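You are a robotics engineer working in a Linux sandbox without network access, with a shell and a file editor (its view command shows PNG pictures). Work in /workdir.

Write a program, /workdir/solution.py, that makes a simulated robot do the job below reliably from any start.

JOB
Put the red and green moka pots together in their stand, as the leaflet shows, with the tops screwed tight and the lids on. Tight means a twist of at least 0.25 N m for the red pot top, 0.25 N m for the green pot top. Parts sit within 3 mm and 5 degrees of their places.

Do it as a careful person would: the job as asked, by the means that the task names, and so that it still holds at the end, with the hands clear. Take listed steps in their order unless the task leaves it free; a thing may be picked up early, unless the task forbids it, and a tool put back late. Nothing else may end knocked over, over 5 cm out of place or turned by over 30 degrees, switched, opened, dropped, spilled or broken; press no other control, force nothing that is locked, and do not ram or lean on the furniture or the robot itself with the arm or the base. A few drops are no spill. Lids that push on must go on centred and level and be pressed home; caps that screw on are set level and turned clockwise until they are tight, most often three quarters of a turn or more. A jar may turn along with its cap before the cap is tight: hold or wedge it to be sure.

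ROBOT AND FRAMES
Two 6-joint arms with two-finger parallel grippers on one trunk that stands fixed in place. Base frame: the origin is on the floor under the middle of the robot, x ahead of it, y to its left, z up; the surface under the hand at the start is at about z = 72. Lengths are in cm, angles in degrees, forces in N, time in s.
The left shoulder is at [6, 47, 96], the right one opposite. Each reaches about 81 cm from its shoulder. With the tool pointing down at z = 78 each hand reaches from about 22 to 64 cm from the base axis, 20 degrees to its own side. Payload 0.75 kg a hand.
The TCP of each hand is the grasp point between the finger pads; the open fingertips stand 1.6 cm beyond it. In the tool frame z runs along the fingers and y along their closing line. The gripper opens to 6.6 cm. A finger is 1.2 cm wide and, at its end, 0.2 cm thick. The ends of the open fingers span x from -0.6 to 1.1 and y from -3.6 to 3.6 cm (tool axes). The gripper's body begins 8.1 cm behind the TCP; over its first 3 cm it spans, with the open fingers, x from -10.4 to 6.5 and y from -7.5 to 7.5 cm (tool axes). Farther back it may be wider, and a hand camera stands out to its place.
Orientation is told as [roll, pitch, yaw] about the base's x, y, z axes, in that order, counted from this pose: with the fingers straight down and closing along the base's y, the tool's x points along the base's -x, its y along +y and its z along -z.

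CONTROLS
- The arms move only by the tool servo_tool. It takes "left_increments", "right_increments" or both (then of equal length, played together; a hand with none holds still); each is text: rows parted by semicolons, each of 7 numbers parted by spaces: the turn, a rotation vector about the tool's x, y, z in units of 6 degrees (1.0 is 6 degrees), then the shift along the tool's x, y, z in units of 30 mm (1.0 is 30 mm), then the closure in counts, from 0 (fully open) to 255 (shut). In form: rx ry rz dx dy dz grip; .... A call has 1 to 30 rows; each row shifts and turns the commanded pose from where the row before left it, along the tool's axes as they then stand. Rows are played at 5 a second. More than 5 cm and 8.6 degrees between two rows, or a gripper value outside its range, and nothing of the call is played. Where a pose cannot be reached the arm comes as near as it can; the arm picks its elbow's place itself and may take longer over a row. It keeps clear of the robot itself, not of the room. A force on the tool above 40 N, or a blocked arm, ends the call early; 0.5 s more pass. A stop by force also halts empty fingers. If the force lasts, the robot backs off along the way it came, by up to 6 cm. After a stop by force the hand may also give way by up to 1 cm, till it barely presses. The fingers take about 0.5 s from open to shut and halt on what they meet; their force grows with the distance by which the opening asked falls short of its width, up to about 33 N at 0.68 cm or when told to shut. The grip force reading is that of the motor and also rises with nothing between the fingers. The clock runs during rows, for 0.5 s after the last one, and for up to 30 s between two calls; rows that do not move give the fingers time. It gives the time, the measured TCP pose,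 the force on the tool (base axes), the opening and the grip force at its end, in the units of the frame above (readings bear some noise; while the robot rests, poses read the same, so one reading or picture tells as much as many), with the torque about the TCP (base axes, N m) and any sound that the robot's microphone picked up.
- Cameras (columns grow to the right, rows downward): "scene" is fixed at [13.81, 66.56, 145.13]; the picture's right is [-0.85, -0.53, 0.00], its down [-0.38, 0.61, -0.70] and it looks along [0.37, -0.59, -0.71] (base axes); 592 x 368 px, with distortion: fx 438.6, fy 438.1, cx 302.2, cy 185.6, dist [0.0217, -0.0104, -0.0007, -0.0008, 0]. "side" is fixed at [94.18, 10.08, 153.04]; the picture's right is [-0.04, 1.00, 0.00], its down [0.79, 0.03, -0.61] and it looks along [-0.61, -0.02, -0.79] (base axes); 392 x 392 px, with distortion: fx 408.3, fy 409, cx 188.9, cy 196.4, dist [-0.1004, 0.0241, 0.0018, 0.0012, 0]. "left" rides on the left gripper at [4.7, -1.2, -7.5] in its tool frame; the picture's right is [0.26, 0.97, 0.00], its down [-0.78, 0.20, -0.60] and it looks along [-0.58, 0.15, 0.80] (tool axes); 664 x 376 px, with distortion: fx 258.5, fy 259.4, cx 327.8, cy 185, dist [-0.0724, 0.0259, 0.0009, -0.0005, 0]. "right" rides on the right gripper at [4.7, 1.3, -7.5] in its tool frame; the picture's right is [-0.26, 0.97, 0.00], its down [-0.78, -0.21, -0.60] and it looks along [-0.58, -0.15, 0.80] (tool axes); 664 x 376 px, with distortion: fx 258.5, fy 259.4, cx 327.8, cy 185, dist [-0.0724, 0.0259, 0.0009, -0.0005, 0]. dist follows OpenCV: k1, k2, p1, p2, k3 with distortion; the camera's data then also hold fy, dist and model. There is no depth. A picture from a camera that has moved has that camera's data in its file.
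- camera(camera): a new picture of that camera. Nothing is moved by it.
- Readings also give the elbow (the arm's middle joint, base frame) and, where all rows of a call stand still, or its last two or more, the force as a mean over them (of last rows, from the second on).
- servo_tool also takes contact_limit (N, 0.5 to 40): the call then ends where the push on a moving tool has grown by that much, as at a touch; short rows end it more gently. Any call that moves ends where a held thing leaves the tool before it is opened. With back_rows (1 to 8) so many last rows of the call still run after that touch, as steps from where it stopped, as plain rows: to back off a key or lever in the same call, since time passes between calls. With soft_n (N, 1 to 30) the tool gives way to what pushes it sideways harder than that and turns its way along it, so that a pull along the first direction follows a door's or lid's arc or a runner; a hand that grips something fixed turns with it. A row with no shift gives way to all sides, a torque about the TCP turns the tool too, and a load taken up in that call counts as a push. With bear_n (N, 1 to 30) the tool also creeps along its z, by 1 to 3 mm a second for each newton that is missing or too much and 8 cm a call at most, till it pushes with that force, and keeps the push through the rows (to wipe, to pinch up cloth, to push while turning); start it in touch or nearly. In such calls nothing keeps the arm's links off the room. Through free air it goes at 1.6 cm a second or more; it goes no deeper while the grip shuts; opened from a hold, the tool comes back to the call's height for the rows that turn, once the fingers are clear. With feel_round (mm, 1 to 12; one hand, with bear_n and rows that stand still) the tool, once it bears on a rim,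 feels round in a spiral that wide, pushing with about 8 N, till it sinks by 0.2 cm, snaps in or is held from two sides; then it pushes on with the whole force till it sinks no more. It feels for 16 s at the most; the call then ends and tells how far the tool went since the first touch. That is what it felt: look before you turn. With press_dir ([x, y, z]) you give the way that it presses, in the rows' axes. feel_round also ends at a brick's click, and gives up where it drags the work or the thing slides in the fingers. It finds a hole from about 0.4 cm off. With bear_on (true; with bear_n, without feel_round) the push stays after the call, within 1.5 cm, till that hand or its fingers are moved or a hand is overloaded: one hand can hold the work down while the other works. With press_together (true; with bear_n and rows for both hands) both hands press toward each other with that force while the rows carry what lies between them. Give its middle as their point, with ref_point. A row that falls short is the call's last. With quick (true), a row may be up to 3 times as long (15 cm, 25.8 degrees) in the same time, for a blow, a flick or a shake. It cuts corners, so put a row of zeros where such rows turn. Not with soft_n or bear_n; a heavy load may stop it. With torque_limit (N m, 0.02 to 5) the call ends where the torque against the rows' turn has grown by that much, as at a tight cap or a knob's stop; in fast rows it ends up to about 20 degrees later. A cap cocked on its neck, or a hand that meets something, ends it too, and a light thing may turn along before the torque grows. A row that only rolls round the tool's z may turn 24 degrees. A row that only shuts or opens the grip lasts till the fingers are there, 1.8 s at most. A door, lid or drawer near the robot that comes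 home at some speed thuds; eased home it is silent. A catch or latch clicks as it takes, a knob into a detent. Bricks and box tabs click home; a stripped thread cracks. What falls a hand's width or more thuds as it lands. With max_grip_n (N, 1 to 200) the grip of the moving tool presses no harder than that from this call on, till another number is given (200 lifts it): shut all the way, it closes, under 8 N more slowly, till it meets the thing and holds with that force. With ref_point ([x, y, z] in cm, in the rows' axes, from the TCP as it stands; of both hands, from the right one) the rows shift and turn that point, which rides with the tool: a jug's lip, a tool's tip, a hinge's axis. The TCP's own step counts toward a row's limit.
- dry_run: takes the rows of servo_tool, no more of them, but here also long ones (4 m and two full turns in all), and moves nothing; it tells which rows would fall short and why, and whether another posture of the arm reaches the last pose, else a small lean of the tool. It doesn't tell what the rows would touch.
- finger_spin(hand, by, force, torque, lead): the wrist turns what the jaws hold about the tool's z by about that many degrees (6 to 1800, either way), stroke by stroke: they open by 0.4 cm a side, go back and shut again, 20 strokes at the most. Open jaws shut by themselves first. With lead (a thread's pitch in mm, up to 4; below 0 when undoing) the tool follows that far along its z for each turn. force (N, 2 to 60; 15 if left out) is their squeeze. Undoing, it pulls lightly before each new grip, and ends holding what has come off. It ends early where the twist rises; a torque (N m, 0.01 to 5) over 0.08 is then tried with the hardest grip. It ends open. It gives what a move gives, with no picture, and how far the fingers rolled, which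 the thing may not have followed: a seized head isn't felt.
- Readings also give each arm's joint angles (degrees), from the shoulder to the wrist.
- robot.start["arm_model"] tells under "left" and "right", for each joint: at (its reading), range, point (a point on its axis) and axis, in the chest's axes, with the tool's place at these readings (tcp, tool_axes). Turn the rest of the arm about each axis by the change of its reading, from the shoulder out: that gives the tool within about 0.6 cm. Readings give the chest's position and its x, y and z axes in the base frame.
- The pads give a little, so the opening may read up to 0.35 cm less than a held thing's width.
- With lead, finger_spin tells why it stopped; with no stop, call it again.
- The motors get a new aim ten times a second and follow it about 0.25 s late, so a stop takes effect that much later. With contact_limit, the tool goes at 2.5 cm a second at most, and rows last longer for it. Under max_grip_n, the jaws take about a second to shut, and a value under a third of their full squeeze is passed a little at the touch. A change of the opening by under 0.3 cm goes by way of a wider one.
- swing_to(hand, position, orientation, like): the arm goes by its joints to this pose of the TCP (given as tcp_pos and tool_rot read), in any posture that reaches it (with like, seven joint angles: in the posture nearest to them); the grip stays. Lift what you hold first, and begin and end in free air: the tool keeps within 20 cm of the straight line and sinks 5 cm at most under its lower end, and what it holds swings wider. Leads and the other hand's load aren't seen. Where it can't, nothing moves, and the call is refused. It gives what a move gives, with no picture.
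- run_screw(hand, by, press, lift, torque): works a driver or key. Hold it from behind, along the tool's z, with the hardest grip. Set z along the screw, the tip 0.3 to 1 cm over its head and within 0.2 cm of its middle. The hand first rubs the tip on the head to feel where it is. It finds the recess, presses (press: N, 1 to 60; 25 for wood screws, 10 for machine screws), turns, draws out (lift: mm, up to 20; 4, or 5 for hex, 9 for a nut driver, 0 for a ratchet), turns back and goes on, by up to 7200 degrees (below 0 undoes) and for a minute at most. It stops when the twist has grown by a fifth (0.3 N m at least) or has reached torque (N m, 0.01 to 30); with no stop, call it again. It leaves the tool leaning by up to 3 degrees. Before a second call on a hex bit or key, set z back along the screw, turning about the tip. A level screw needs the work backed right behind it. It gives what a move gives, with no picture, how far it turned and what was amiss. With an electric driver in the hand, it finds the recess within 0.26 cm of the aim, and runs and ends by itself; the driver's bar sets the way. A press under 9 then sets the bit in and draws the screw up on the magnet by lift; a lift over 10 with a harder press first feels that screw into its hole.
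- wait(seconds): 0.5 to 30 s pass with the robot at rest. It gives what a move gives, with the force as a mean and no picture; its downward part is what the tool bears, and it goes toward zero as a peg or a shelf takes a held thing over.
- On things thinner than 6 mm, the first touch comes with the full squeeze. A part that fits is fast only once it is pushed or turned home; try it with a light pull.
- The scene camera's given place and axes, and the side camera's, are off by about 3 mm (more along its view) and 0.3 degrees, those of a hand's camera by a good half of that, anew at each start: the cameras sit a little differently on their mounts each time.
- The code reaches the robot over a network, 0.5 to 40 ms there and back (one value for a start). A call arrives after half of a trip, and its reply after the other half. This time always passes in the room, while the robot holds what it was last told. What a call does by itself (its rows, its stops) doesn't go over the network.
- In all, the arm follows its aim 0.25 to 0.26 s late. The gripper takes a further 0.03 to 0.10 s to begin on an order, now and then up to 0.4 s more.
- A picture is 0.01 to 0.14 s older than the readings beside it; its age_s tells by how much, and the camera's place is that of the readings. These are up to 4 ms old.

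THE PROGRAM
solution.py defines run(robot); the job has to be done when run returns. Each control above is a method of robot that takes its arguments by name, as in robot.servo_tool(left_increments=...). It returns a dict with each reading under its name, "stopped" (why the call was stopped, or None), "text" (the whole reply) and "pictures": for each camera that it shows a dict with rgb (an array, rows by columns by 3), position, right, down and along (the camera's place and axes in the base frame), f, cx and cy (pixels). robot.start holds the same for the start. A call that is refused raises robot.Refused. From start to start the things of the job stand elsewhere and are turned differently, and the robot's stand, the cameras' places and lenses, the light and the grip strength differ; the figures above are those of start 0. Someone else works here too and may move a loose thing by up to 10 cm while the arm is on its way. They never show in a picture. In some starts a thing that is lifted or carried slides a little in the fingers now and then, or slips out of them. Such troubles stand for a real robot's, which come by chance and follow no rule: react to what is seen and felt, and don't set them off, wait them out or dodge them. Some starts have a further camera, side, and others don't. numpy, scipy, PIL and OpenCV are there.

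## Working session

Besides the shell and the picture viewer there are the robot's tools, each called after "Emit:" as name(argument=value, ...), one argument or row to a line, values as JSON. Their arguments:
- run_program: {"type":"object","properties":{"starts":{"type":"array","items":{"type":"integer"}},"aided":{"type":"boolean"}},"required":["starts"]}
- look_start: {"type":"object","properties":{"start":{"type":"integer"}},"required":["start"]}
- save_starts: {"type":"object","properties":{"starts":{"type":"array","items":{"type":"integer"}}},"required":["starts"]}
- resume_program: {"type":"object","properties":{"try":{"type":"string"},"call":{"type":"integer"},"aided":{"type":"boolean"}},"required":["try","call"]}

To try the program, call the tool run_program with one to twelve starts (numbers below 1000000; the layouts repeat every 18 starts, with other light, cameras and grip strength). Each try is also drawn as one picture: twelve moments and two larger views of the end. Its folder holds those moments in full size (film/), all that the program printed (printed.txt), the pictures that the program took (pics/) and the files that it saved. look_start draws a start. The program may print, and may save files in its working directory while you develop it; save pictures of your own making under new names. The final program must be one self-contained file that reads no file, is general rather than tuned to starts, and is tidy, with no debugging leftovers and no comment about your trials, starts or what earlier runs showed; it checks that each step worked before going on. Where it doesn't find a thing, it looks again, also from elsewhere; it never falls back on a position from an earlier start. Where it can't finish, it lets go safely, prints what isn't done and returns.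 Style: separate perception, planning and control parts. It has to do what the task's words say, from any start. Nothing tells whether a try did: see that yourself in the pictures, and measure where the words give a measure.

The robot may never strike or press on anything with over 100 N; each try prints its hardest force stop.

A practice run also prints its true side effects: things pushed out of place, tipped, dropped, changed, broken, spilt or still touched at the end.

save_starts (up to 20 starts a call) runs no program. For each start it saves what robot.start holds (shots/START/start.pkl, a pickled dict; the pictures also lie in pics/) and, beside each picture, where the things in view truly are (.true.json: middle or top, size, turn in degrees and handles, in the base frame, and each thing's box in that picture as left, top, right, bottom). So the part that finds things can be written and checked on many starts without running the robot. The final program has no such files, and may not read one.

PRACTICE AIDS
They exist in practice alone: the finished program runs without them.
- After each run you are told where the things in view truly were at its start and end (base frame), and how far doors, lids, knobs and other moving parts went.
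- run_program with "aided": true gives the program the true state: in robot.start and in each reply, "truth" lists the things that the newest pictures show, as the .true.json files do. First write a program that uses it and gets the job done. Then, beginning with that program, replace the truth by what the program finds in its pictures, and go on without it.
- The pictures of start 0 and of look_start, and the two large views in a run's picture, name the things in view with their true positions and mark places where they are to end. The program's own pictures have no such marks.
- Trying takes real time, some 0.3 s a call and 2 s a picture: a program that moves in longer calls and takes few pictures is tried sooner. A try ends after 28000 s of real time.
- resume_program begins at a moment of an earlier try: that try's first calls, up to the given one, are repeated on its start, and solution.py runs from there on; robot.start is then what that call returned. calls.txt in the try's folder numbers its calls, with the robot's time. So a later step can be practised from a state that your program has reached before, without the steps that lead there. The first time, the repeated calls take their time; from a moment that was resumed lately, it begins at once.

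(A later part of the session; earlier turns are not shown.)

```bash
cd /workdir; cat src/a_geometry.py src/a2_things.py src/p_plan.py
```

```text
import collections
import itertools
import math
from dataclasses import dataclass, replace

import cv2
import numpy as np
from scipy import ndimage, sparse
from scipy.optimize import linear_sum_assignment
from scipy.sparse import csgraph
from scipy.spatial.transform import Rotation

# ======================================================================================
# Geometry and kinematics (cm and radians, unless a name or comment says degrees)
# ======================================================================================

ORIGIN, UP = np.zeros(3), np.array([0.0, 0.0, 1.0])
TOOL_DOWN = np.diag([-1.0, 1.0, -1.0])
MOVING_JOINTS = [0, 1, 3, 4, 5, 6]
rad, deg, norm = np.radians, np.degrees, np.linalg.norm
ROLL_RANGE = rad(166)  # of the last joint, either way, with some to spare
LEAST_BEND = rad(12)   # of the wrist, which can't follow when it is nearly straight


def turn(vector):
    """Rotation matrix of a rotation vector."""
    return cv2.Rodrigues(np.asarray(vector, float))[0]


def turn_of(matrix):
    """Rotation vector of a rotation matrix."""
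    return Rotation.from_matrix(matrix).as_rotvec()


def nearest_rotation(matrix):
    left, _, right = np.linalg.svd(matrix)
    return left @ right


def unit(vectors):
    return vectors / norm(vectors, axis=-1, keepdims=True)


def wrap(angle):
    return (angle + np.pi) % (2 * np.pi) - np.pi


def bearing(vector):
    return math.atan2(vector[1], vector[0])


def level(angle):
    """Level unit vector with this bearing."""
    return np.array([math.cos(angle), math.sin(angle), 0.0])


def at_height(point, z):
    return np.array([point[0], point[1], z], float)


def hand_yaw(axes):
    """The bearing that the hand's camera faces."""
    return bearing(axes[:, 1]) - np.pi / 2


def hand_axes(yaw, lean=0.0):
    """Tool axes with the camera facing `yaw` and the fingers leaning that way by `lean`."""
    return turn(UP * yaw) @ turn([0.0, -lean, 0.0]) @ TOOL_DOWN


@dataclass(eq=False)
class Pose:
    point: np.ndarray
    axes: np.ndarray

    def to_world(self, local):
        return self.point + np.asarray(local) @ self.axes.T

    def to_local(self, world):
        return (np.asarray(world) - self.point) @ self.axes

    def shifted(self, shift):
        return Pose(self.point + shift, self.axes)

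    def turned(self, vector, about):
        rotation = turn(vector)
        return Pose(about + rotation @ (self.point - about), rotation @ self.axes)

    def __matmul__(self, local):
        return Pose(self.to_world(local.point), self.axes @ local.axes)

    @property
    def inverse(self):
        return Pose(-self.point @ self.axes, self.axes.T)

    @property
    def yaw(self):
        return bearing(self.axes[:, 0])

    @property
    def tilt(self):
        return math.acos(min(1.0, abs(self.axes[2, 2])))

    def error_to(self, other):
        return np.r_[other.point - self.point, turn_of(other.axes @ self.axes.T)]


def upright(point, yaw=0.0):
    return Pose(np.array(point, float), turn(UP * yaw))


class Chain:
    """The six joints of one arm."""

    def __init__(self, model, chest):
        self.home = rad(np.array(model["at"])[MOVING_JOINTS])
        self.limits = rad(np.array(model["range"])[MOVING_JOINTS])
        self.points = chest.to_world(np.array(model["point"])[MOVING_JOINTS])
        axes = np.array(model["axis"])[MOVING_JOINTS] @ chest.axes.T
        self.axes = axes / norm(axes, axis=1)[:, None]
        tool_axes = nearest_rotation(chest.axes @ np.array(model["tool_axes"]).T)
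        self.tool = Pose(chest.to_world(model["tcp"]), tool_axes)
        self.shoulder, elbow, wrist = self.points[[1, 2, 4]]
        self.span = norm(elbow - self.shoulder) + norm(wrist - elbow)
        self.hand_length = norm(self.tool.point - wrist)

    def state(self, joints):
        """Tool pose, Jacobian and a point on each joint's axis."""
        rotation, shift = np.eye(3), np.zeros(3)
        axes, points = np.zeros((6, 3)), np.zeros((6, 3))
        for i in range(6):
            axes[i], points[i] = rotation @ self.axes[i], rotation @ self.points[i] + shift
            rotation = rotation @ turn(self.axes[i] * (joints[i] - self.home[i]))
            shift = points[i] - rotation @ self.points[i]
        pose = Pose(rotation @ self.tool.point + shift, rotation @ self.tool.axes)
        return pose, np.vstack([np.cross(axes, pose.point - points).T, axes.T]), points

    def pose(self, joints):
        return self.state(joints)[0]

    def solve(self, pose, seed):
        """Joint angles near `seed` that bring the tool to `pose`, or as near as they can."""
        joints = np.array(seed, float)
        for _ in range(40):
            reached, jacobian, _ = self.state(joints)
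            error = reached.error_to(pose)
            if np.abs(error).max() < 1e-5:
                break
            step = np.linalg.solve(jacobian.T @ jacobian + 1e-4 * np.eye(6), jacobian.T @ error)
            joints = np.clip(joints + step * min(1.0, 0.25 / np.abs(step).max()), *self.limits.T)
        return joints

    def wrist(self, pose):
        return pose.point - self.hand_length * pose.axes[:, 2]

    def slack(self, pose):
        """How much farther the arm could stretch with the hand turned as in `pose`."""
        return self.span - norm(self.wrist(pose) - self.shoulder)

    def bend(self, pose):
        """How far the hand is bent down from the forearm's line."""
        offset, along = self.wrist(pose) - self.shoulder, pose.axes[:, 2]
        forearm = math.atan2(offset[2], norm(offset[:2])) - math.acos(min(1.0, norm(offset) / self.span))
        return forearm - math.atan2(along[2], along @ level(bearing(offset)))

    def heading(self, point):
        return bearing(point - self.shoulder)

    def roll(self, pose):
        """About the angle of the last joint in `pose`."""
        return wrap(hand_yaw(pose.axes) - self.heading(self.wrist(pose)))

    def line(self, start, end, step):
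        """Poses on the straight way, `step` cm apart, with the roll kept inside the wrist's range."""
        swing = self.roll(end) - self.roll(start)
        swing += wrap(self.heading(self.wrist(end)) - self.heading(self.wrist(start)))
        tilt, shift = turn_of(turn(-UP * swing) @ end.axes @ start.axes.T), end.point - start.point
        count = max(1, math.ceil(norm(shift) / step), math.ceil(math.hypot(swing, norm(tilt)) / rad(7.0)))
        poses = [Pose(start.point + shift * share, turn(UP * swing * share) @ turn(tilt * share) @ start.axes)
                 for share in np.arange(1, count + 1) / count]
        return [self.drawn_in(self.bent(pose), 0.5) for pose in poses]

    def bent(self, pose):
        """The pose, with the hand pointing farther down if the wrist would be nearly straight."""
        while (lack := LEAST_BEND - self.bend(pose)) > rad(0.5):
            pose = pose.turned(level(self.heading(self.wrist(pose)) + np.pi / 2) * lack, pose.point)
        return pose

    def drawn_in(self, pose, slack):
        """The pose, shifted toward the shoulder if the arm would have less slack than that."""
        offset = self.wrist(pose) - self.shoulder
        excess = norm(offset[:2]) - math.sqrt(max((self.span - slack) ** 2 - offset[2] ** 2, 0.0))
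        return pose.shifted(-level(bearing(offset)) * max(excess, 0.0))


# ======================================================================================
# The things of the job
# ======================================================================================

SIZES = ("large", "small")  # the red pot and the green pot
KINDS = ("boiler", "funnel", "gasket", "plate", "top", "lid")  # in the leaflet's order


@dataclass(frozen=True)
class Shape:
    """A round part. Heights count from its foot."""
    kind: str
    size: str
    radius: float
    height: float
    rings: tuple        # radius and height of the edges that show from above
    profile: tuple      # the same for the corners of its side, if it is tall enough to fall over
    seat: float         # height of its foot over the board when it has been set in its place
    entry: float        # how far over its seat it meets the part under it
    held_width: float
    held_height: float  # where the pads touch it
    tip_height: float   # of the fingertips when they hold it
    squeeze: float      # N

    def __str__(self):
        return f"{self.size} {self.kind}"

    @property
    def overlap(self):
        """How far the fingers reach down beside it."""
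        return self.height - self.tip_height

    def foot_heights(self, axes):
        """How high the middle of its foot is over what it lies on, for each of these axes."""
        return np.max([radius * norm(axes[..., :2], axis=-1) - height * axes[..., 2]
                       for radius, height in self.profile + self.rings], axis=0)


def pot_shapes(size):
    neck, tall, top = (2.4, 6.2, 7.4) if size == "large" else (2.0, 5.4, 6.4)
    cup, rim = tall - 0.92, tall + 1.5
    return [
        Shape("boiler", size, neck + 0.6, tall, ((neck + 0.02, tall), (neck - 0.22, tall)),
              ((neck + 0.55, 0.05), (neck + 0.6, tall - 2.5), (neck + 0.1, tall - 1.5), (neck + 0.02, tall)),
              1.5, 0.9, 2 * neck + 1.1, tall - 2.2, tall - 2.8, 20),
        Shape("funnel", size, neck, cup, ((neck + 0.035, cup), (neck - 0.36, cup)),
              ((0.45, 0.0), (0.45, cup - 2.6), (neck - 0.3, cup - 1.7), (neck - 0.25, cup)),
              2.5, 3.0, 2 * neck - 0.15, cup - 0.05, cup - 0.55, 15),
        Shape("gasket", size, neck + 0.25, 0.8, ((neck + 0.27, 0.78), (neck - 0.44, 0.55)), (),
              rim - 0.3, 0.4, 2 * neck + 0.45, 0.5, 0.18, 18),
        Shape("plate", size, neck - 0.15, 1.2, ((neck - 0.15, 0.15),), (),
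              rim + 0.3, 0.3, 1.1, 0.85, 0.4, 18),
        Shape("top", size, neck + 0.7, top, ((neck + 0.71, top), (neck + 0.47, top), (0.42, top - 1.2)),
              ((neck + 0.63, 0.0), (neck + 0.63, 1.9), (neck + 0.68, top)),
              rim - 0.85, 1.4, 2 * neck + 1.3, top - 0.3, top - 2.4, 30),
        Shape("lid", size, neck + 0.7, 3.1, ((neck + 0.7, 0.8), (0.57, 3.1)), (),
              rim + top - 2.0, 0.7, 1.5, 2.6, 1.8, 20)]


SHAPES = {(shape.kind, size): shape for size in SIZES for shape in pot_shapes(size)}
HANDLE_LENGTH = 3.2  # beyond a top's rim
COLLAR_HEIGHT = 2.0  # of the wider foot of a top, on which the fingertips can press

STAND_SIZE, POCKET_FLOOR = (21.0, 8.4, 2.4), 1.5
POCKETS = {"large": (-6.0, 3.07), "small": (6.0, 2.67)}  # place along the stand, radius

BOARD_SIZE = (54.0, 33.0)
HOLDERS = ((5.0, -11.5, 0.0), (-5.0, -11.5, 0.0))  # on the board, for the funnels
RAILS = ((14.0, -11.5, 0.0), (-14.0, -11.5, 0.0))  # on the board, for the filter plates
HOLDER_RADIUS, HOLDER_HEIGHT, RAIL_HEIGHT = 1.5, 1.6, 0.7


# ======================================================================================
# Planning: what is where, and how the hands get there
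# ======================================================================================

OPEN_WIDTH, TIP_DEPTH = 6.6, 1.6
FINGERTIP, STANDING = UP * TIP_DEPTH, upright(ORIGIN)
PAD = np.array([(x, 0.0, z) for x in np.linspace(-0.6, 0.7, 9) for z in np.linspace(-2.0, TIP_DEPTH, 25)])
LINE_OF_SIGHT = np.array([-0.35, 0.0, 0.94])  # the part of the picture that the fingers leave free
CAMERA_PLACE = np.array([4.7, 0.0, -7.5])
EASY_REACH = 56.5  # from the shoulder, for a hand that points straight down

# Aim ahead of the board's middle and toward the arm's own side; the hand's height; then in
# degrees its yaw from the arm's heading, its lean and its sideways tilt.
SURVEY = [(0, 16, 24, 0, -28, 0), (6, 16, 20, 55, -10, 12), (-4, 16, 24, 115, -15, 0),
          (-8, 4, 21, 60, -15, -15), (0, 0, 26, 0, -20, -10), (0, -14, 25, 0, -5, 0),
          (10, -4, 19, 15, 12, 15), (-6, 0, 20, -45, -5, 15), (-4, 14, 25, -120, -10, 10),
          (4, 16, 22, -60, -15, -15), (14, 16, 19, 0, 15, -12)]
SURVEY_SHIFTS = np.array([(0.0, 0.0, 0.0), (-4.0, 5.0, -1.0), (3.0, -5.0, 2.0)])  # for looking again

# The lean in degrees that counts as one unit of trouble, and the trouble of setting a part down on the way.
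EASY_LEAN = {"boiler": 12, "funnel": 14, "gasket": 11, "plate": 14, "top": 12, "lid": 16}
RELAY_COST = {"boiler": 4, "funnel": 12, "gasket": 3, "plate": 4, "top": 4, "lid": 3}
STEEPEST_LEAN = rad(49)

# The tilts in degrees at which a fallen part may be let go, and their trouble. From 18 it rocks upright by itself.
TILT_COST = {"boiler": {0: 0, 9: 3, 18: 9, 90: 40}, "funnel": {0: 0, 66: 40, 100: 50}, "top": {0: 0, 9: 3, 18: 12, 90: 40}}

# How far from its seat, sideways and in height, a part may seem to be and still count as seated.
SEATING_PLAY = {"boiler": (0.8, 0.35), "funnel": (0.8, 0.45), "gasket": (0.35, 0.35),
                "plate": (0.4, 0.6), "top": (0.8, 0.6), "lid": (0.6, 0.35)}
POCKET_PLAY = 0.35  # the same for a pot and the middle of its pocket


def cost_of(option):
    return option[0]


def hand_points(opening):
    """Points on the outside of the fingers, the gripper's body and its camera, in the tool frame."""
    depths = (-6.0, -3.7, TIP_DEPTH)
    points = []
    for z in np.linspace(-6.0, TIP_DEPTH, 11):
        front, back, thick = (np.interp(z, depths, v) for v in ((-3.5, -2.9, -0.6), (1.9, 1.9, 0.9), (4, 2.6, 0.3)))
        points += [(x, sign * (opening / 2 + y), z) for x in np.linspace(front, back, 4)
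                   for y in (0, thick) for sign in (1, -1)]
    points += [(x, y, -8.1) for x in np.linspace(-10.4, 6.5, 10) for y in np.linspace(-7.5, 7.5, 9)]
    points += [(x, y, -6.8) for x in (3.0, 5.0, 7.0) for y in np.linspace(-3.5, 3.5, 5)]
    return np.array(points)


def hull_points(shape):
    """Points round a part, in its own frame."""
    points = Outline.rings([(shape.radius, 0.0), (shape.radius, shape.rings[0][1]), (0.8, shape.height)], 0.8).points
    if shape.kind == "top":
        points = np.vstack([points, [(shape.radius + HANDLE_LENGTH, 0, z) for z in (2.0, shape.height)]])
    return points


def open_width(width):
    """How wide the fingers open beside a thing of this width."""
    return min(OPEN_WIDTH, width + 1.5)


def look_height(shape):
    """How far over its grip on a part the hand stops to look at it."""
    return max(3.5, shape.overlap + 2.0)


def upright_grip(shape, lean):
    """Where the leaning hand is when it holds a part that stands at the origin."""
    axes = hand_axes(0.0, lean)
    pad = PAD @ axes.T
    height = shape.tip_height - pad[:, 2].min()
    touching = np.abs(pad[:, 2] + height - shape.held_height) < 0.2
    return Pose(at_height(-pad[touching].mean(0), height), axes)


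def fallen_grip(shape, lean):
    """The same for a part that has fallen over. It is held where it can't swing, and a funnel by its rim if it can."""
    axes, height = hand_axes(0.0, lean), shape.height / 2
    if shape.kind == "funnel":
        height = shape.height - 1.3 * (abs(lean) > np.pi / 2)
    return Pose(UP * height - axes[:, 2] * (TIP_DEPTH - 0.6), axes)
< truncated lines 351-513 >
...pose), chain.slack(pose.shifted(UP * 10)) + 0.5), deg(chain.bend(pose))
        if slack < 1.3 or not 14 < bend < 112 or abs(chain.roll(pose)) > rad(155):
            return np.inf
        body = pose.to_world(points[points[:, 2] < -3.0])
        clearance = min(obstacles.clearance(pose.to_world(points)), self.bench.room_under(body) - 0.5)
        if clearance < least or obstacles.clearance(body) < 0.2:
            return np.inf
        return np.dot([0.6, 0.04, 3.0], np.maximum([3.0 - slack, 20 - bend, 1.3 - clearance], 0.0) ** 2)

    def best_yaw(self, side, shape, foot, grip, obstacles, handle=None):
        """The cost and the yaw of the best way to have the hand at a part that rests at `foot`."""
        points, best = hand_points(open_width(shape.held_width)), (np.inf, 0.0)
        for offset in sorted(range(-140, 141, 10), key=abs):
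            yaw = self.chains[side].heading(foot) + rad(offset)
            cost = (offset / 90) ** 2 * (1 + (grip.tilt / rad(15)) ** 2)
            if handle is not None:
                askew = abs(wrap(2 * (yaw - handle))) / 2
                cost += (askew / rad(35)) ** 2 if askew < rad(45) else np.inf
            if cost < best[0]:
                best = min(best, (cost + self.strain(side, upright(foot, yaw) @ grip, points, obstacles), yaw))
        return best

    def direct_move(self, part, start, end):
        """The best move of a part from the pose `start` to the point `end` by one hand."""
        shape, bench = part.shape, self.bench
        obstacles = bench.obstacles([part, *bench.stack(shape.size)])
        handle = start.yaw if shape.kind == "top" and start is part.pose else None
        best = Move(np.inf, "", STANDING, 0.0)
        for lean, side in itertools.product(range(0, 46, 3), self.chains):
            cost, grip = (lean / EASY_LEAN[shape.kind]) ** 2, upright_grip(shape, rad(lean))
            if cost < best.cost:
                pick, yaw = self.best_yaw(side, shape, start.point, grip, obstacles, handle)
                cost += pick + self.best_yaw(side, shape, end, grip, obstacles)[0]
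                if cost < best.cost:
                    best = Move(cost, side, grip, yaw)
        return best

    def fallen_picks(self, part):
        """For each hand and each lean from the axis of a fallen part: that lean and the best way to take it so."""
        obstacles, points = self.bench.obstacles([part]), hand_points(open_width(part.shape.held_width))
        most_slant = (open_width(part.shape.held_width) - part.shape.held_width) / 4
        for side, lean in itertools.product(self.chains, rad(np.arange(-141, 142, 3))):
            grip, options = fallen_grip(part.shape, lean), [(np.inf, 0.0)]
            for yaw in rad(np.arange(0, 360, 10)):
                pose = part.pose @ upright(ORIGIN, yaw) @ grip
                if pose.axes[2, 2] < -math.cos(STEEPEST_LEAN) and abs(pose.axes[2, 1]) < most_slant:
                    cost = (pose.tilt / rad(20)) ** 2 + 4 * (pose.axes[2, 1] / most_slant) ** 2
                    options.append((cost + self.strain(side, pose, points, obstacles, least=-0.6), yaw))
            cost, yaw = min(options)
            yield lean, Move(cost, side, grip, yaw, rights=True)

    def righting_move(self, part):
        """The best move that brings a fallen part upright, or at least to lie in another way."""
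        shape, bench, seat = part.shape, self.bench, self.bench.seat(part.shape)
        spots = sorted(bench.free_spots(part), key=lambda spot: norm(spot - seat))
        places = [(RELAY_COST[shape.kind] + 0.1 * norm(spot - seat), spot, bench.obstacles([part])) for spot in spots]
        direct = [(0.0, seat, bench.obstacles([part, *bench.stack(shape.size)]))] * (shape.kind == "funnel")
        options = [(pick.cost + trouble + ((lean - rad(tilt)) / rad(20)) ** 2, tilt, pick)
                   for lean, pick in self.fallen_picks(part) for size, trouble in TILT_COST[shape.kind].items()
                   for tilt in {size, -size} if abs(lean - rad(tilt)) < STEEPEST_LEAN]
        best = Move(np.inf, "", STANDING, 0.0)
        for cost, tilt, pick in sorted(options, key=cost_of):
            rest = stance(shape, rad(tilt))
            for extra, spot, obstacles in places if tilt else direct + places:
                if cost + extra < best.cost - 1.0:
                    extra += self.best_yaw(pick.side, shape, spot, rest @ pick.grip, obstacles)[0]
                    if cost + extra < best.cost:
                        best = replace(pick, cost=cost + extra, spot=None if spot is seat else spot, stance=rest)
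        return best

    def lean_cost(self, shape, start, end):
        """A quick guess at the cost of a direct move, from the distances alone."""
        distance = min(max(norm((point - chain.shoulder)[:2]) for point in (start, end))
                       for chain in self.chains.values())
        return (deg(math.asin(np.clip((distance - EASY_REACH) / 20, 0, 1))) / EASY_LEAN[shape.kind]) ** 2

    def move(self, part):
        """The next move that brings a part toward its seat. Its cost is endless if there is none."""
        if part.fallen:
            return self.righting_move(part)
        shape, seat = part.shape, self.bench.seat(part.shape)
        best, extra = self.direct_move(part, part.pose, seat), RELAY_COST[shape.kind]
        if best.cost > extra:
            spots = sorted(self.bench.free_spots(part), key=lambda spot: self.lean_cost(shape, part.pose.point, spot)
                           + self.lean_cost(shape, spot, seat))
            for spot in spots[:12]:
                first = self.direct_move(part, part.pose, spot)
                cost = extra + first.cost + self.direct_move(part, upright(spot), seat).cost
                if cost < best.cost:
                    best = replace(first, cost=cost, spot=spot)
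        return best

    def holding_yaw(self, hold, foot, under=()):
        """The hand's yaw for setting the held part down at `foot`, on the parts `under` it, or None if it can't."""
        move, obstacles = hold.move, self.bench.obstacles([hold.part, *under])
        cost, yaw = self.best_yaw(move.side, hold.part.shape, foot, move.stance @ move.grip, obstacles)
        return yaw if np.isfinite(cost) else None

    def seating_yaw(self, hold):
        """The hand's yaw for setting the held part in its place, or None if it has to go elsewhere first."""
        shape = hold.part.shape
        if hold.move.spot is None and self.bench.is_due(hold.part):
            return self.holding_yaw(hold, self.bench.seat(shape), self.bench.stack(shape.size))
        return None

    def resting_place(self, hold):
        """A spot on the board for the held part and the hand's yaw there, or None."""
        wanted = hold.part.pose.point if hold.move.spot is None else hold.move.spot
        for spot in sorted(self.bench.free_spots(hold.part), key=lambda spot: norm((spot - wanted)[:2])):
            if (yaw := self.holding_yaw(hold, spot)) is not None:
                return spot, yaw
        return None

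    def screwing_side(self, point):
        """The arm whose shoulder is nearest to a point, and how far that is."""
        distance, side = min((norm((point - chain.shoulder)[:2]), side) for side, chain in self.chains.items())
        return side, distance

    def screwing_grip(self, side, top):
        """The grip on a top, clear of its handle, from which the hand can roll farthest."""
        chain = self.chains[side]
        heading = chain.heading(top.pose.point)
        rolls = [wrap(top.pose.yaw + rad(half + askew) - heading) for half in (0, 180) for askew in range(-28, 29, 4)]
        point = top.pose.point + UP * (COLLAR_HEIGHT + 0.4 + TIP_DEPTH)
        return Pose(point, hand_axes(heading + max(roll for roll in rolls if roll < ROLL_RANGE)))

    def handle_turn(self, top):
        """How far a pot must turn clockwise for its handle to point as in the leaflet."""
        angle = (top.pose.yaw - self.bench.stand.pose.yaw - np.pi) % (2 * np.pi)
        return angle if abs(wrap(angle)) > rad(10) else 0.0

    def stand_shift(self, home, dragged):
        """The shift of the empty stand that brings it within easy reach.

        It stays near `home`, or near where it would be if it hadn't been `dragged` so far already.
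        """
        bench = self.bench
        obstacles = bench.obstacles([bench.stand])
        edge = bench.stand.pose.to_world(Outline.rectangle(*STAND_SIZE[:2], -1.0, 1.0).points)
        room = min(0.8, obstacles.clearance(edge) - 0.1)

        def cost(shift):
            distances = [self.screwing_side(bench.axis(size) + shift)[1] for size in SIZES]
            moves = [min(self.lean_cost(part.shape, part.pose.point, bench.axis(part.shape.size) + shift),
                         RELAY_COST[part.shape.kind] + 1) for part in bench.loose()]
            astray = min(norm(dragged + shift), norm((bench.stand.pose.point + shift - home)[:2]))
            return (sum(2 * max(0.0, distance - EASY_REACH) ** 2 for distance in distances) + 0.5 * sum(moves)
                    + 2.0 * shift.any() + 0.2 * norm(shift) + 20 * max(0.0, astray - 4.0))

        ticks = np.arange(-10, 10.1, 0.5)
        for shift in sorted((np.array([x, y, 0.0]) for x in ticks for y in ticks), key=cost):
            if all(obstacles.clearance(edge + shift * share) >= room for share in np.linspace(0, 1, 8)):
                return shift
        return np.zeros(3)

    def stand_grip(self, shift):
        """The side, pose and width of a pinch on the wall of one of the stand's pockets, or None."""
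        stand, obstacles, options = self.bench.stand.pose, self.bench.obstacles([self.bench.stand]), []
        for along, radius in POCKETS.values():
            for outward, extent in (((0, 1, 0), STAND_SIZE[1] / 2), ((0, -1, 0), STAND_SIZE[1] / 2),
                                    ((np.sign(along), 0, 0), STAND_SIZE[0] / 2 - abs(along))):
                wall = stand.to_world(np.multiply(outward, (radius + extent) / 2) + [along, 0, POCKET_FLOOR + 0.25])
                for (side, chain), flip in itertools.product(self.chains.items(), (1, -1)):
                    axes = hand_axes(bearing(stand.axes @ outward) + flip * np.pi / 2)
                    poses = [Pose(wall + UP * TIP_DEPTH + shift * share, axes) for share in (0, 0.5, 1)]
                    clearance = min(obstacles.clearance(pose.to_world(hand_points(3.5))) for pose in poses)
                    slack = min(chain.slack(pose.shifted(UP * 8)) for pose in poses)
                    if clearance > 0.5 and slack > 1.0 and abs(chain.roll(poses[0])) < rad(150):
                        cost = 0.3 * abs(chain.roll(poses[0])) - min(clearance, 2) - 0.3 * min(slack, 5)
                        options.append((cost, side, poses[0], extent - radius))
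        return min(options, key=cost_of)[1:] if options else None

    def safe_height(self, poses, points, without=()):
        """How high the TCP must be in these poses for these points of the tool frame to clear the things."""
        swept = np.vstack([Pose(at_height(pose.point, 0.0), pose.axes).to_world(points) for pose in poses])
        return 2.0 - min(self.bench.obstacles(without).headroom(swept, 1.5), swept[:, 2].min() - self.bench.floor)

    def raised(self, pose, points, without=()):
        return Pose(at_height(pose.point, max(pose.point[2], self.safe_height([pose], points, without))), pose.axes)

    def route(self, side, start, goal, points, without=()):
        """Poses that take these points of the tool frame up, over the things and down to `goal`."""
        chain = self.chains[side]
        way = [start] + chain.line(start, goal, 1.5)
        height = self.safe_height(way, points, without)
        if norm((goal.point - start.point)[:2]) > 10:  # someone may have put a tall part in the way
            tallest = max([part.shape.height for part in self.bench.loose()], default=0.0)
            height = max(height, self.bench.floor + tallest + 1.5 - min((points @ pose.axes[2]).min() for pose in way))
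        up, over = (Pose(at_height(pose.point, max(pose.point[2], height)), pose.axes) for pose in (start, goal))
        near = Pose(at_height(goal.point, min(goal.point[2] + 2.0, over.point[2])), goal.axes)
        legs = ((start, up, 2.0), (up, over, 3.0), (over, near, 2.0), (near, goal, 0.7))
        return [pose for leg in legs for pose in chain.line(*leg)]

    def peek_poses(self, side, goal, points, view, target, without):
        """A pose on either side of `goal` from which the camera sees the target past what the hand holds."""
        chain, edges = self.chains[side], target.pose.to_world(target.outline.points)

        def option(back, aside):
            shift = aside * goal.axes[:, 1] - back * level(hand_yaw(goal.axes))
            pose = chain.drawn_in(self.raised(goal.shifted(shift), points, without), 1.0)
            seen = view.sees(view.tool.to_world(pose.to_local(edges))).mean()
            return 0.03 * norm(pose.point - goal.point) - seen, pose

        best = [min((option(back, sign * aside) for back in (-3, -1.5, 0, 1.5) for aside in (0, 5, 6.5, 8)), key=cost_of)
                for sign in (1, -1)]
        return [pose for _, pose in sorted(best, key=cost_of)]


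def viewpoint(chain, aim, height, yaw, lean, tilt=0.0):
    """A pose from which the camera sees `aim`, drawn in toward the shoulder as far as needed."""
    mirror = np.sign(chain.shoulder[1])
    axes = hand_axes(chain.heading(aim) + mirror * rad(yaw), rad(lean)) @ turn([mirror * rad(tilt), 0, 0])
    sight, camera = axes @ LINE_OF_SIGHT, axes @ CAMERA_PLACE
    return chain.drawn_in(Pose(aim - camera + sight * (height + camera[2]) / sight[2], axes), 2.5)


def survey_poses(chain, middle):
    mirror = np.sign(chain.shoulder[1])
    return [viewpoint(chain, middle + [ahead, mirror * aside, 0], *rest) for ahead, aside, *rest in SURVEY]


def search_poses(chain, middle, view):
    """A few poses from which the camera, hindered as it is in `view`, sees all round a point."""
    area = middle + np.array([(x, y, 0) for x in range(-12, 13, 2) for y in range(-12, 13, 2) if math.hypot(x, y) < 13])
    aims = [middle] + [middle + 7.0 * level(angle) for angle in rad([0, 90, 180, 270])]
    options = [viewpoint(chain, aim, 20.0, yaw, lean)
               for aim in aims for yaw in range(-120, 121, 40) for lean in (-20, -5, 10)]
    rays = [pose.to_world(CAMERA_PLACE) - area for pose in options]
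    merits = np.array([view.sees(view.tool.to_world(pose.to_local(area))) * (ray[:, 2] / norm(ray, axis=1)) ** 3
                       for pose, ray in zip(options, rays)])
    wanted, poses = np.ones(len(area)), []
    for _ in range(4):
        best = np.argmax(merits @ wanted)
        wanted, merits[best] = wanted * (1 - 0.8 * merits[best]), 0.0
        poses.append(options[best])
    return sorted(poses, key=chain.roll)


def parking_pose(chain):
    return Pose(chain.shoulder + [24.0, 0.0, 4.0], hand_axes(0.0))
```

```bash
cd /workdir; head -c 29000 src/y_job.py
```

```text
# ======================================================================================
# Control: the job
# ======================================================================================

MOST_STEPS, MOST_SETBACKS, MOST_STROKES = 100, 9, 9  # in the whole job, in one step and on one top
MOST_GAP = {"boiler": 0.65, "funnel": 0.95, "gasket": 0.3, "plate": 0.28, "top": 0.55, "lid": 0.38}  # to let go at
DROP_HEIGHT = 0.8  # a funnel is let go this far over its seat, where the fingers still clear the boiler
RUNNING_STROKES = 3  # more than the whole thread takes
RUNNING_PRESS, TIGHTENING_PRESS = 11.0, 20.0  # N on a top; they keep the boiler from turning along
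MOST_PUSH = 30.0  # N as read; the push grows as the pot rolls along the pocket's wall
WEDGE_ROLL = rad(45)  # only within this roll do the fingers hold against a push across the arm
WEDGES = {0: 10.0, 4: 3.0, 8: 3.0}  # at these steps of the tightening, N more against the pocket's wall
SEATED_TWIST, MOST_TWIST = 0.12, 0.62  # N m
TIGHT_TWISTS = (0.42, 0.385, 0.35)  # N m with the wrist's friction, asked for in turn; a weak grip can't give the first


class Setback(Exception):
    """A step didn't work. `lost` is the thing that has to be looked for, if there is one."""

    def __init__(self, text, lost=None):
        super().__init__(text)
        self.lost = lost


class Impasse(Exception):
    """The job can't be finished."""


class Job:
    def __init__(self, robot):
        self.readings = dict(robot.start)
        self.arms = {side: Arm(robot, self.readings, side) for side in ("left", "right")}
        self.arm = self.arms["right"]  # the one that is out over the board
        self.bench = self.planner = self.hold = self.stand_home = None
        self.drags, self.tight, self.screwed, self.to_inspect = [], set(), set(), list(SIZES)

    # ---------------------------------------------------------------------------- moving

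    def hand_and_load(self):
        """Points round the hand and what it holds, in the tool frame, and the things that it holds."""
        points = hand_points(self.arm.opening)
        if self.hold is None:
            return points, []
        return np.vstack([points, self.hold.grasp.to_world(hull_points(self.hold.part.shape))]), [self.hold.part]

    def check_move(self, stopped):
        hold, arm = self.hold, self.arm
        if hold and abs(arm.opening - hold.opening) > 0.45:
            hold.part.pose = arm.pose @ hold.grasp
            arm.rest(4)
            hold.opening = arm.opening
            if arm.opening < 0.15:
                self.hold = None
                arm.aim_opening(1.5)
            raise Setback(f"the {hold.part} slipped in the fingers", hold.part)
        if stopped:
            raise Setback(f"the {arm.side} arm was stopped: {stopped}")

    def travel(self, goal):
        arm = self.arm
        if self.planner is None:
            poses = arm.chain.line(arm.pose, goal, 4.0)
        else:
            poses = self.planner.route(arm.side, arm.pose, goal, *self.hand_and_load())
        self.check_move(arm.follow(poses, rest=1))
        miss = norm(arm.pose.point - poses[-1].point)
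        if miss > 1.8:  # after a row that fell short, the robot goes on from another pose
            arm.forget_command()
        if miss > 3.0 and self.planner is not None:
            raise Setback(f"the {arm.side} hand didn't get where it was sent")

    def park(self):
        self.travel(parking_pose(self.arm.chain))

    def use(self, side):
        if side != self.arm.side:
            self.park()
            self.arm = self.arms[side]
        return self.arm

    def look_from(self, pose):
        if self.planner is not None:
            pose = self.arm.chain.drawn_in(self.planner.raised(pose, *self.hand_and_load()), 1.0)
        self.travel(pose)
        return self.arm.look()

    def look_past_load(self, pose=None):
        view = self.arm.look() if pose is None else self.look_from(pose)
        if self.hold:
            view.hide((view.tool @ self.hold.grasp).to_world(hull_points(self.hold.part.shape)))
        return view

    # --------------------------------------------------------------------------- finding

    def look_over_board(self, middle):
        sides = [self.arm.side] + [side for side in self.arms if side != self.arm.side and not self.hold]
        return [self.look_past_load(pose) for side in sides for pose in survey_poses(self.use(side).chain, middle)]

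    def first_survey(self):
        """Calibrates the arms and finds the board, the stand and the parts."""
        glimpse = glimpse_board([self.arms[name].view(picture) if name in self.arms else View(picture)
                                 for name, picture in self.readings["pictures"].items()])
        middle = np.array([45.0, 0.0, BOARD_HEIGHT]) if glimpse is None else glimpse.point
        calibrations = {side: arm.calibration for side, arm in self.arms.items()}
        self.use("left")
        views = []
        for shift in SURVEY_SHIFTS:
            views += self.look_over_board(middle + shift)
            information = calibrate(views, calibrations)
            board = find_board(views)
            stand = board and find_stand(views, board.pose)
            if stand is None:
                continue
            board.pose.point[2], middle = stand.pose.point[2], board.pose.point
            parts = find_parts(views, board.pose, list(SHAPES.values()))
            if len(parts) == len(SHAPES):
                refine(views, calibrations, information, [stand, *parts.values()])
                board.pose.point[2] = stand.pose.point[2]
                self.bench, self.stand_home = Bench(board, stand, parts), stand.pose.point
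                self.planner = Planner({side: arm.chain for side, arm in self.arms.items()}, self.bench)
                return
        raise Impasse("not all the things were found")

    def locate(self, thing, views, near=None):
        """Updates the place of a thing from the views. Tells whether it showed in them."""
        bench, board = self.bench, self.bench.board.pose
        if thing is bench.stand:
            uppermost = [bench.base(size) for size in SIZES]
            found = find_loaded_stand(views, board, thing.pose, uppermost) if bench.placed else find_stand(views, board)
            if found:
                bench.move_stand(found.pose)
            return found is not None
        alike = [part for part in bench.loose() if part.shape.kind == thing.shape.kind
                 and (part is thing or near is None or norm((part.pose.point - near)[:2]) < 12.0)]
        others = [part for part in bench.parts.values() if part not in alike]
        found = find_parts(views, board, [part.shape for part in alike], others, RESTING_HEIGHTS, near)
        seated = replace(thing, pose=upright(bench.seat(thing.shape), thing.pose.yaw))
        if thing.shape not in found and norm((thing.pose.point - seated.pose.point)[:2]) < 3.0:
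            if shows(views, board, seated):
                found[thing.shape] = seated
        if thing.shape in found:
            for shape, part in found.items():
                bench.parts[shape].pose = part.pose
        return thing.shape in found

    def locate_fallen(self, thing, views):
        """The same for a part that may have fallen over."""
        if thing.shape is None or not thing.shape.profile:
            return False
        others = self.bench.obstacles([thing, self.bench.stand])
        pose = find_fallen(views, self.bench.board.pose, thing.shape, others.cylinders)
        thing.pose = pose or thing.pose
        return pose is not None

    def search(self, thing, nearby):
        """Looks for a thing that isn't where it was: `nearby` first, then all over the board."""
        close = []
        if nearby:
            point = at_height(thing.pose.point, self.bench.floor)
            close = [self.look_past_load(pose) for pose in search_poses(self.arm.chain, point, self.look_past_load())]
            if self.locate(thing, close, point):
                return
        for shift in SURVEY_SHIFTS[:2]:
            views = self.look_over_board(self.bench.board.pose.point + shift)
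            if self.locate(thing, views) or self.locate_fallen(thing, close + views):
                return
        raise Impasse(f"the {thing} can't be found")

    def measure_stand(self, view):
        """Updates the stand's place. Tells whether it showed there, or None if it is hardly in view."""
        stand = self.bench.stand
        for shape in self.bench.placed:
            view.hide(self.bench.parts[shape].pose.to_world(hull_points(shape)))
        if view.sees(stand.pose.to_world(stand.outline.points)).mean() < 0.12:
            return None
        pose = measure(view, stand)
        if pose is not None:
            self.bench.move_stand(pose)
        return pose is not None

    def check_stand(self, view):
        if self.measure_stand(view) is False:
            raise Setback("the stand isn't where it was", self.bench.stand)

    def measure_base(self, view, size):
        """Updates the place of the thing that the next part of a pot goes onto. Tells whether it showed."""
        base = self.bench.base(size)
        if base is self.bench.stand:
            return bool(self.measure_stand(view))
        pose = measure(view, as_seated(view, base))
        if pose is not None:
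            self.bench.align_stack(size, replace(base, pose=pose).middle)
        return pose is not None

    def measure_hold(self, view):
        """Updates how the part sits in the hand, and leaves it out of the view. Tells whether it showed."""
        part = self.hold.part
        part.pose = view.tool @ self.hold.grasp
        pose = measure(view, part, span=0.6, rise=0.3, tilt=0.03, askew=True)
        if pose is not None:
            part.pose, self.hold.grasp = pose, view.tool.inverse @ pose
        view.hide(part.pose.to_world(hull_points(part.shape)))
        return pose is not None

    # ------------------------------------------------------------------ picking and placing

    def close_on(self, goal, depth, width, squeeze, thing):
        """Lowers the open fingers `depth` deep beside a thing, to `goal`, and grips it."""
        arm = self.arm
        room = np.clip((arm.opening - width) / 4, 0.1, 0.2)
        self.check_move(arm.move(goal.shifted(UP * (depth + 0.9)), 0.7, fine=True))
        arm.settle(goal, FINGERTIP, within=0.7 * room)
        if arm.sink(goal, FINGERTIP, within=room, step=0.4) > 0.35:
            arm.rise(depth)
            raise Setback(f"the fingers met something on their way to the {thing}", thing if thing.fallen else None)
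        arm.set_opening(0.0, squeeze)
        if abs(arm.opening - width) > 0.45:
            self.open_and_rise(depth)
            raise Setback(f"the fingers missed the {thing}", thing)

    def open_and_rise(self, depth):
        self.hold = None
        self.arm.relax()
        self.arm.set_opening(open_width(self.arm.opening + 0.1))
        self.arm.rise(depth + 0.3, FINGERTIP)

    def pick(self, part):
        move = self.planner.move(part)
        if not np.isfinite(move.cost):
            raise Impasse(f"no hand can bring the {part} to its place")
        self.use(move.side).aim_opening(open_width(part.shape.held_width))
        if move.rights:
            self.pick_fallen(part, move)
        else:
            self.pick_upright(part, move)

    def pick_upright(self, part, move):
        """Takes a part, unless it turns out to sit in its place."""
        shape, arm = part.shape, self.arm
        self.travel(move.hand_pose(upright(part.pose.point + UP * look_height(shape))))
        pose = measure(arm.look(), part, tilt=0.02, askew=shape.kind == "lid")
        if pose is None:
            raise Setback(f"the {part} isn't where it was", part)
        part.pose = pose
        if self.bench.settle(part):
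            return
        foot = pose.to_world([0, 0, shape.held_height]) - UP * shape.held_height
        self.close_on(move.hand_pose(upright(foot)), shape.overlap, shape.held_width, shape.squeeze, part)
        self.hold = Hold(part, move, arm.pose.inverse @ pose, arm.opening, arm.look())
        self.measure_hold(self.hold.view)
        self.check_move(arm.rise(HOLDER_HEIGHT + 0.2 if shape.kind == "funnel" else 0.7, self.hold.grasp.point))

    def pick_fallen(self, part, move):
        shape, arm, goal = part.shape, self.arm, move.hand_pose(part.pose)
        self.travel(goal.shifted(UP * (shape.radius + 3.0)))
        self.close_on(goal, shape.radius + 1.0, shape.held_width - 0.2, shape.squeeze + 5, part)
        self.hold = Hold(part, move, arm.pose.inverse @ part.pose, arm.opening, arm.look())
        self.check_move(arm.rise(1.5))
        self.hold.view = self.look_past_load()

    def put(self):
        yaw = self.planner.seating_yaw(self.hold)
        if yaw is None:
            self.put_aside()
        else:
            self.put_in_place(yaw)

    def lower(self, foot, yaw, entry, depth):
        """Lowers the held part toward `foot` and `depth` beyond. Returns how high over it it ends."""
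        hold, shape = self.hold, self.hold.part.shape
        goal = hold.hand_pose(foot, yaw)
        fitting = hold.grasp.to_world([0, 0, shape.height if shape.kind == "funnel" else 0.0])
        self.travel(goal.shifted(UP * (entry + 1.1)))
        self.arm.settle(goal, fitting)
        gap = self.arm.sink(goal.shifted(-UP * depth), fitting) - depth
        self.check_move(None)
        hold.part.pose = self.arm.pose @ hold.grasp
        return gap

    def let_go(self):
        """Lets go of the held part and measures where it then lies."""
        part, arm = self.hold.part, self.arm
        self.open_and_rise(part.shape.overlap)
        self.check_move(arm.move(arm.pose.shifted(UP * 2.5), 1.0, fine=True, rest=1))
        pose = measure(arm.look(), part, rise=0.3, tilt=0.05, askew=part.shape.kind == "lid")
        if pose is None:
            raise Setback(f"the {part} didn't stay where it was put", part)
        part.pose = pose

    def put_aside(self):
        """Sets the held part down on a free spot of the board."""
        hold = self.hold
        place = self.planner.resting_place(hold)
        if place is None:
            raise Impasse(f"there is no room to set the {hold.part} down")
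        if hold.move.rights:
            self.set_down_fallen(*place)
        else:
            self.set_down_upright(*place)

    def set_down_fallen(self, spot, yaw):
        """Lets go, draws the fingers back along their length, clear of any handle, and looks how the part rests."""
        part, arm = self.hold.part, self.arm
        self.lower(spot, yaw, 0.5, 1.0)
        self.hold = None
        arm.relax()
        arm.set_opening(OPEN_WIDTH)
        arm.move(arm.pose.shifted(-6.0 * arm.pose.axes[:, 2]), 0.5, fine=True)
        self.search(part, nearby=True)

    def set_down_upright(self, spot, yaw):
        hold = self.hold
        slide = hold.part.shape.overlap + 0.5  # the most that the part can have slid down
        held = self.measure_hold(self.look_from(hold.hand_pose(spot + UP * (slide + 2.0), yaw)))
        self.lower(spot, yaw, 0.3 if held else slide, 0.6)
        hold.part.pose = upright(at_height(hold.part.pose.point, spot[2]), hold.part.pose.yaw)
        self.let_go()

    def line_up(self, yaw):
        """Measures the held part and the thing that it goes onto, in one picture."""
        hold, bench = self.hold, self.bench
        shape, base = hold.part.shape, bench.base(hold.part.shape.size)
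        points, load = self.hand_and_load()
        above = self.planner.raised(hold.hand_pose(bench.seat(shape), yaw), points, load)
        for pose in self.planner.peek_poses(self.arm.side, above, points, hold.view, base, load):
            self.travel(pose)
            view = self.arm.look()
            held = self.measure_hold(view)
            if held and self.measure_base(view, shape.size):
                return
        if held:
            raise Setback(f"the {base} isn't where it was", bench.stand)
        raise Setback(f"the {hold.part} isn't in the hand as it was", hold.part)

    def put_in_place(self, yaw):
        hold, arm, bench = self.hold, self.arm, self.bench
        part, shape = hold.part, hold.part.shape
        self.line_up(yaw)
        drop = DROP_HEIGHT * (shape.kind == "funnel")
        aside = 0.08 * level(hold.misses * rad(137)) * (hold.misses > 1)
        gap = self.lower(bench.seat(shape) + aside + UP * drop, yaw, shape.entry - drop, 0.0 if drop else 0.6)
        if gap > MOST_GAP[shape.kind]:
            hold.misses += 1
            arm.rise(shape.entry, hold.grasp.point)
            raise Setback(f"the {part} didn't go in")
        if drop or gap < -0.45:  # no touch has told that the pot is under it
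            self.check_stand(self.look_past_load())
        part.pose = Pose(at_height(part.pose.point, bench.seat(shape)[2]), part.pose.axes)
        if shape.kind in ("gasket", "plate", "lid"):
            arm.press(8.0)
        self.let_go()
        if not bench.settle(part):
            raise Setback(f"the {part} doesn't sit right")

    def drag_stand(self, shift):
        """Slides the stand by a pinch on the wall of an empty pocket."""
        stand, grip = self.bench.stand, self.planner.stand_grip(shift)
        if grip is None:
            self.drags.append(np.zeros(3))
            return
        side, goal, width = grip
        local = stand.pose.inverse @ goal
        arm = self.use(side)
        arm.aim_opening(open_width(width))
        self.check_stand(self.look_from(goal.shifted(UP * 7.0)))
        self.close_on(stand.pose @ local, 0.7, width, 20, stand)
        start = arm.pose
        for share in (0.5, 1.0):
            if arm.move(start.shifted(shift * share), 0.5, fine=True):
                break
        self.drags.append(at_height(arm.pose.point - start.point, 0.0))
        self.bench.move_stand(stand.pose.shifted(self.drags[-1]))
        self.open_and_rise(0.7)
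        self.check_stand(self.look_from(arm.pose.shifted(UP * 6.0)))

    # -------------------------------------------------------------------------- screwing

    def look_at_top(self, top):
        """Measures where a top sits on its boiler, and where its handle points."""
        shape, arm = top.shape, self.use(self.planner.screwing_side(top.pose.point)[0])
        arm.aim_opening(OPEN_WIDTH)
        view = self.look_from(self.planner.screwing_grip(arm.side, top).shifted(UP * shape.height))
        pose = measure(view, top, rise=0.3, tilt=0.02)
        if pose is None:
            raise Setback(f"the {top} isn't where it was", top)
        middle = replace(top, pose=pose).middle
        top.pose = upright(at_height(middle, pose.point[2]), handle_yaw([view], shape, middle - UP * shape.height))
        self.bench.align_stack(shape.size, middle)

    def run_down(self):
        """Turns the gripped top as far as the wrist allows. Tells whether it began to resist."""
        self.arm.press(RUNNING_PRESS)
        return bool(self.arm.roll(self.arm.roll_room, torque_limit=SEATED_TWIST))

    def tighten(self, twist):
        """Turns the gripped top on, with its boiler wedged in the pocket. Tells whether it bore that twist."""
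        arm, twists = self.arm, []
        if arm.roll(arm.roll_angle - WEDGE_ROLL):
            return False
        arm.press(TIGHTENING_PRESS)
        start, across = arm.pose.point, level(arm.chain.heading(arm.pose.point) + np.pi / 2)
        across *= math.copysign(1.0, across @ (self.stand_home - self.bench.stand.pose.point))
        for step in range(round((arm.roll_angle + WEDGE_ROLL) / rad(7))):
            if step in WEDGES and arm.bear(WEDGES[step] * across, below=7.0):
                break
            if arm.push > MOST_PUSH and arm.bear((arm.push - MOST_PUSH + 3.0) * UP):
                break
            if not arm.still_presses() or arm.roll(rad(7), rest=3) or not arm.still_presses():
                break
            if norm((arm.pose.point - start)[:2]) > 0.8:
                break
            twists.append(arm.twist)
            if (step >= 6 and np.mean(twists[-3:]) > twist) or (step >= 1 and min(twists[-2:]) > MOST_TWIST):
                return True
        return False

    def screw(self, top):
        """Screws a top tight, stroke by stroke, and then turns the pot so that its handle points the right way."""
        shape, depth = top.shape, top.shape.height - COLLAR_HEIGHT
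        twists = itertools.chain(TIGHT_TWISTS, itertools.repeat(TIGHT_TWISTS[-1]))
        for stroke in range(MOST_STROKES):
            self.look_at_top(top)
            if shape in self.tight and not self.planner.handle_turn(top):
                break
            arm = self.arm
            self.close_on(self.planner.screwing_grip(arm.side, top), depth - 0.4, shape.held_width - 0.25, 200, top)
            grasp = arm.pose.inverse @ top.pose
            if shape not in self.tight and (stroke >= RUNNING_STROKES or self.run_down()):
                if arm.roll_angle > WEDGE_ROLL / 2 and self.tighten(next(twists)):
                    self.tight.add(shape)
            if shape in self.tight:
                arm.relax()
                arm.roll(min(self.planner.handle_turn(replace(top, pose=arm.pose @ grasp)), arm.roll_room))
            top.pose = upright(top.pose.point, (arm.pose @ grasp).yaw)
            self.bench.align_stack(shape.size, (arm.pose @ grasp).point)
            self.open_and_rise(depth)
        self.screwed.add(shape)

    # ----------------------------------------------------------------------- the whole job

    def step(self):
        """Does the next thing that has to be done. Returns False when nothing is left."""
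        bench = self.bench
        tops = [bench.parts[shape] for shape in bench.placed - self.screwed if shape.kind == "top"]
        may_drag = not bench.placed and len(self.drags) < 2
        if self.hold:
            self.put()
        elif tops:
            self.screw(tops[0])
        elif may_drag and (shift := self.planner.stand_shift(self.stand_home, sum(self.drags))).any():
            self.drag_stand(shift)
        elif bench.loose():
            self.pick(bench.loose()[0])
        elif self.to_inspect:
            bench.doubt(self.to_inspect.pop())
        else:
            return False
        return True

    def recover(self, setback, count):
        """Gets ready to try again after the `count`th setback in a step."""
        if self.hold and setback.lost is self.hold.part:
            self.put_aside()
        elif setback.lost:
            self.search(self.bench.stand if setback.lost.shape in self.bench.placed else setback.lost, count != 3)
        if self.hold and count % 2 == 0:
            self.bench.doubt(self.hold.part.shape.size)

    def work(self):
        self.first_survey()
        counts, pending = collections.Counter(), None
        for _ in range(MOST_STEPS):
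            try:
                if pending:
                    self.recover(*pending)
                    pending = None
                if not self.step():
                    return
            except Setback as setback:
                print(f"Setback: {setback}")
                progress = len(self.bench.placed) + len(self.screwed)
                counts[progress] += 1
                pending = setback, counts[progress]
                if counts[progress] > MOST_SETBACKS:
                    raise Impasse(str(setback)) from setback
        raise Impasse("the job makes no progress")

    def free_hand(self):
        if self.hold:
            self.put_aside()

    def left_undone(self):
        """What isn't done yet, in words."""
        placed = self.bench.placed if self.bench else set()
        return ([f"the {shape} isn't in its place" for shape in SHAPES.values() if shape not in placed]
                + [f"the {shape} isn't tight" for shape in placed - self.tight if shape.kind == "top"])


def run(robot):
    job = Job(robot)
    for task in (job.work, job.free_hand, job.park):
        try:
            task()
        except (Impasse, Setback, robot.Refused) as error:
            print(f"Stopped: {error}")
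    undone = job.left_undone()
    print("Not done: " + "; ".join(undone) if undone else "Both pots are put together.")
```

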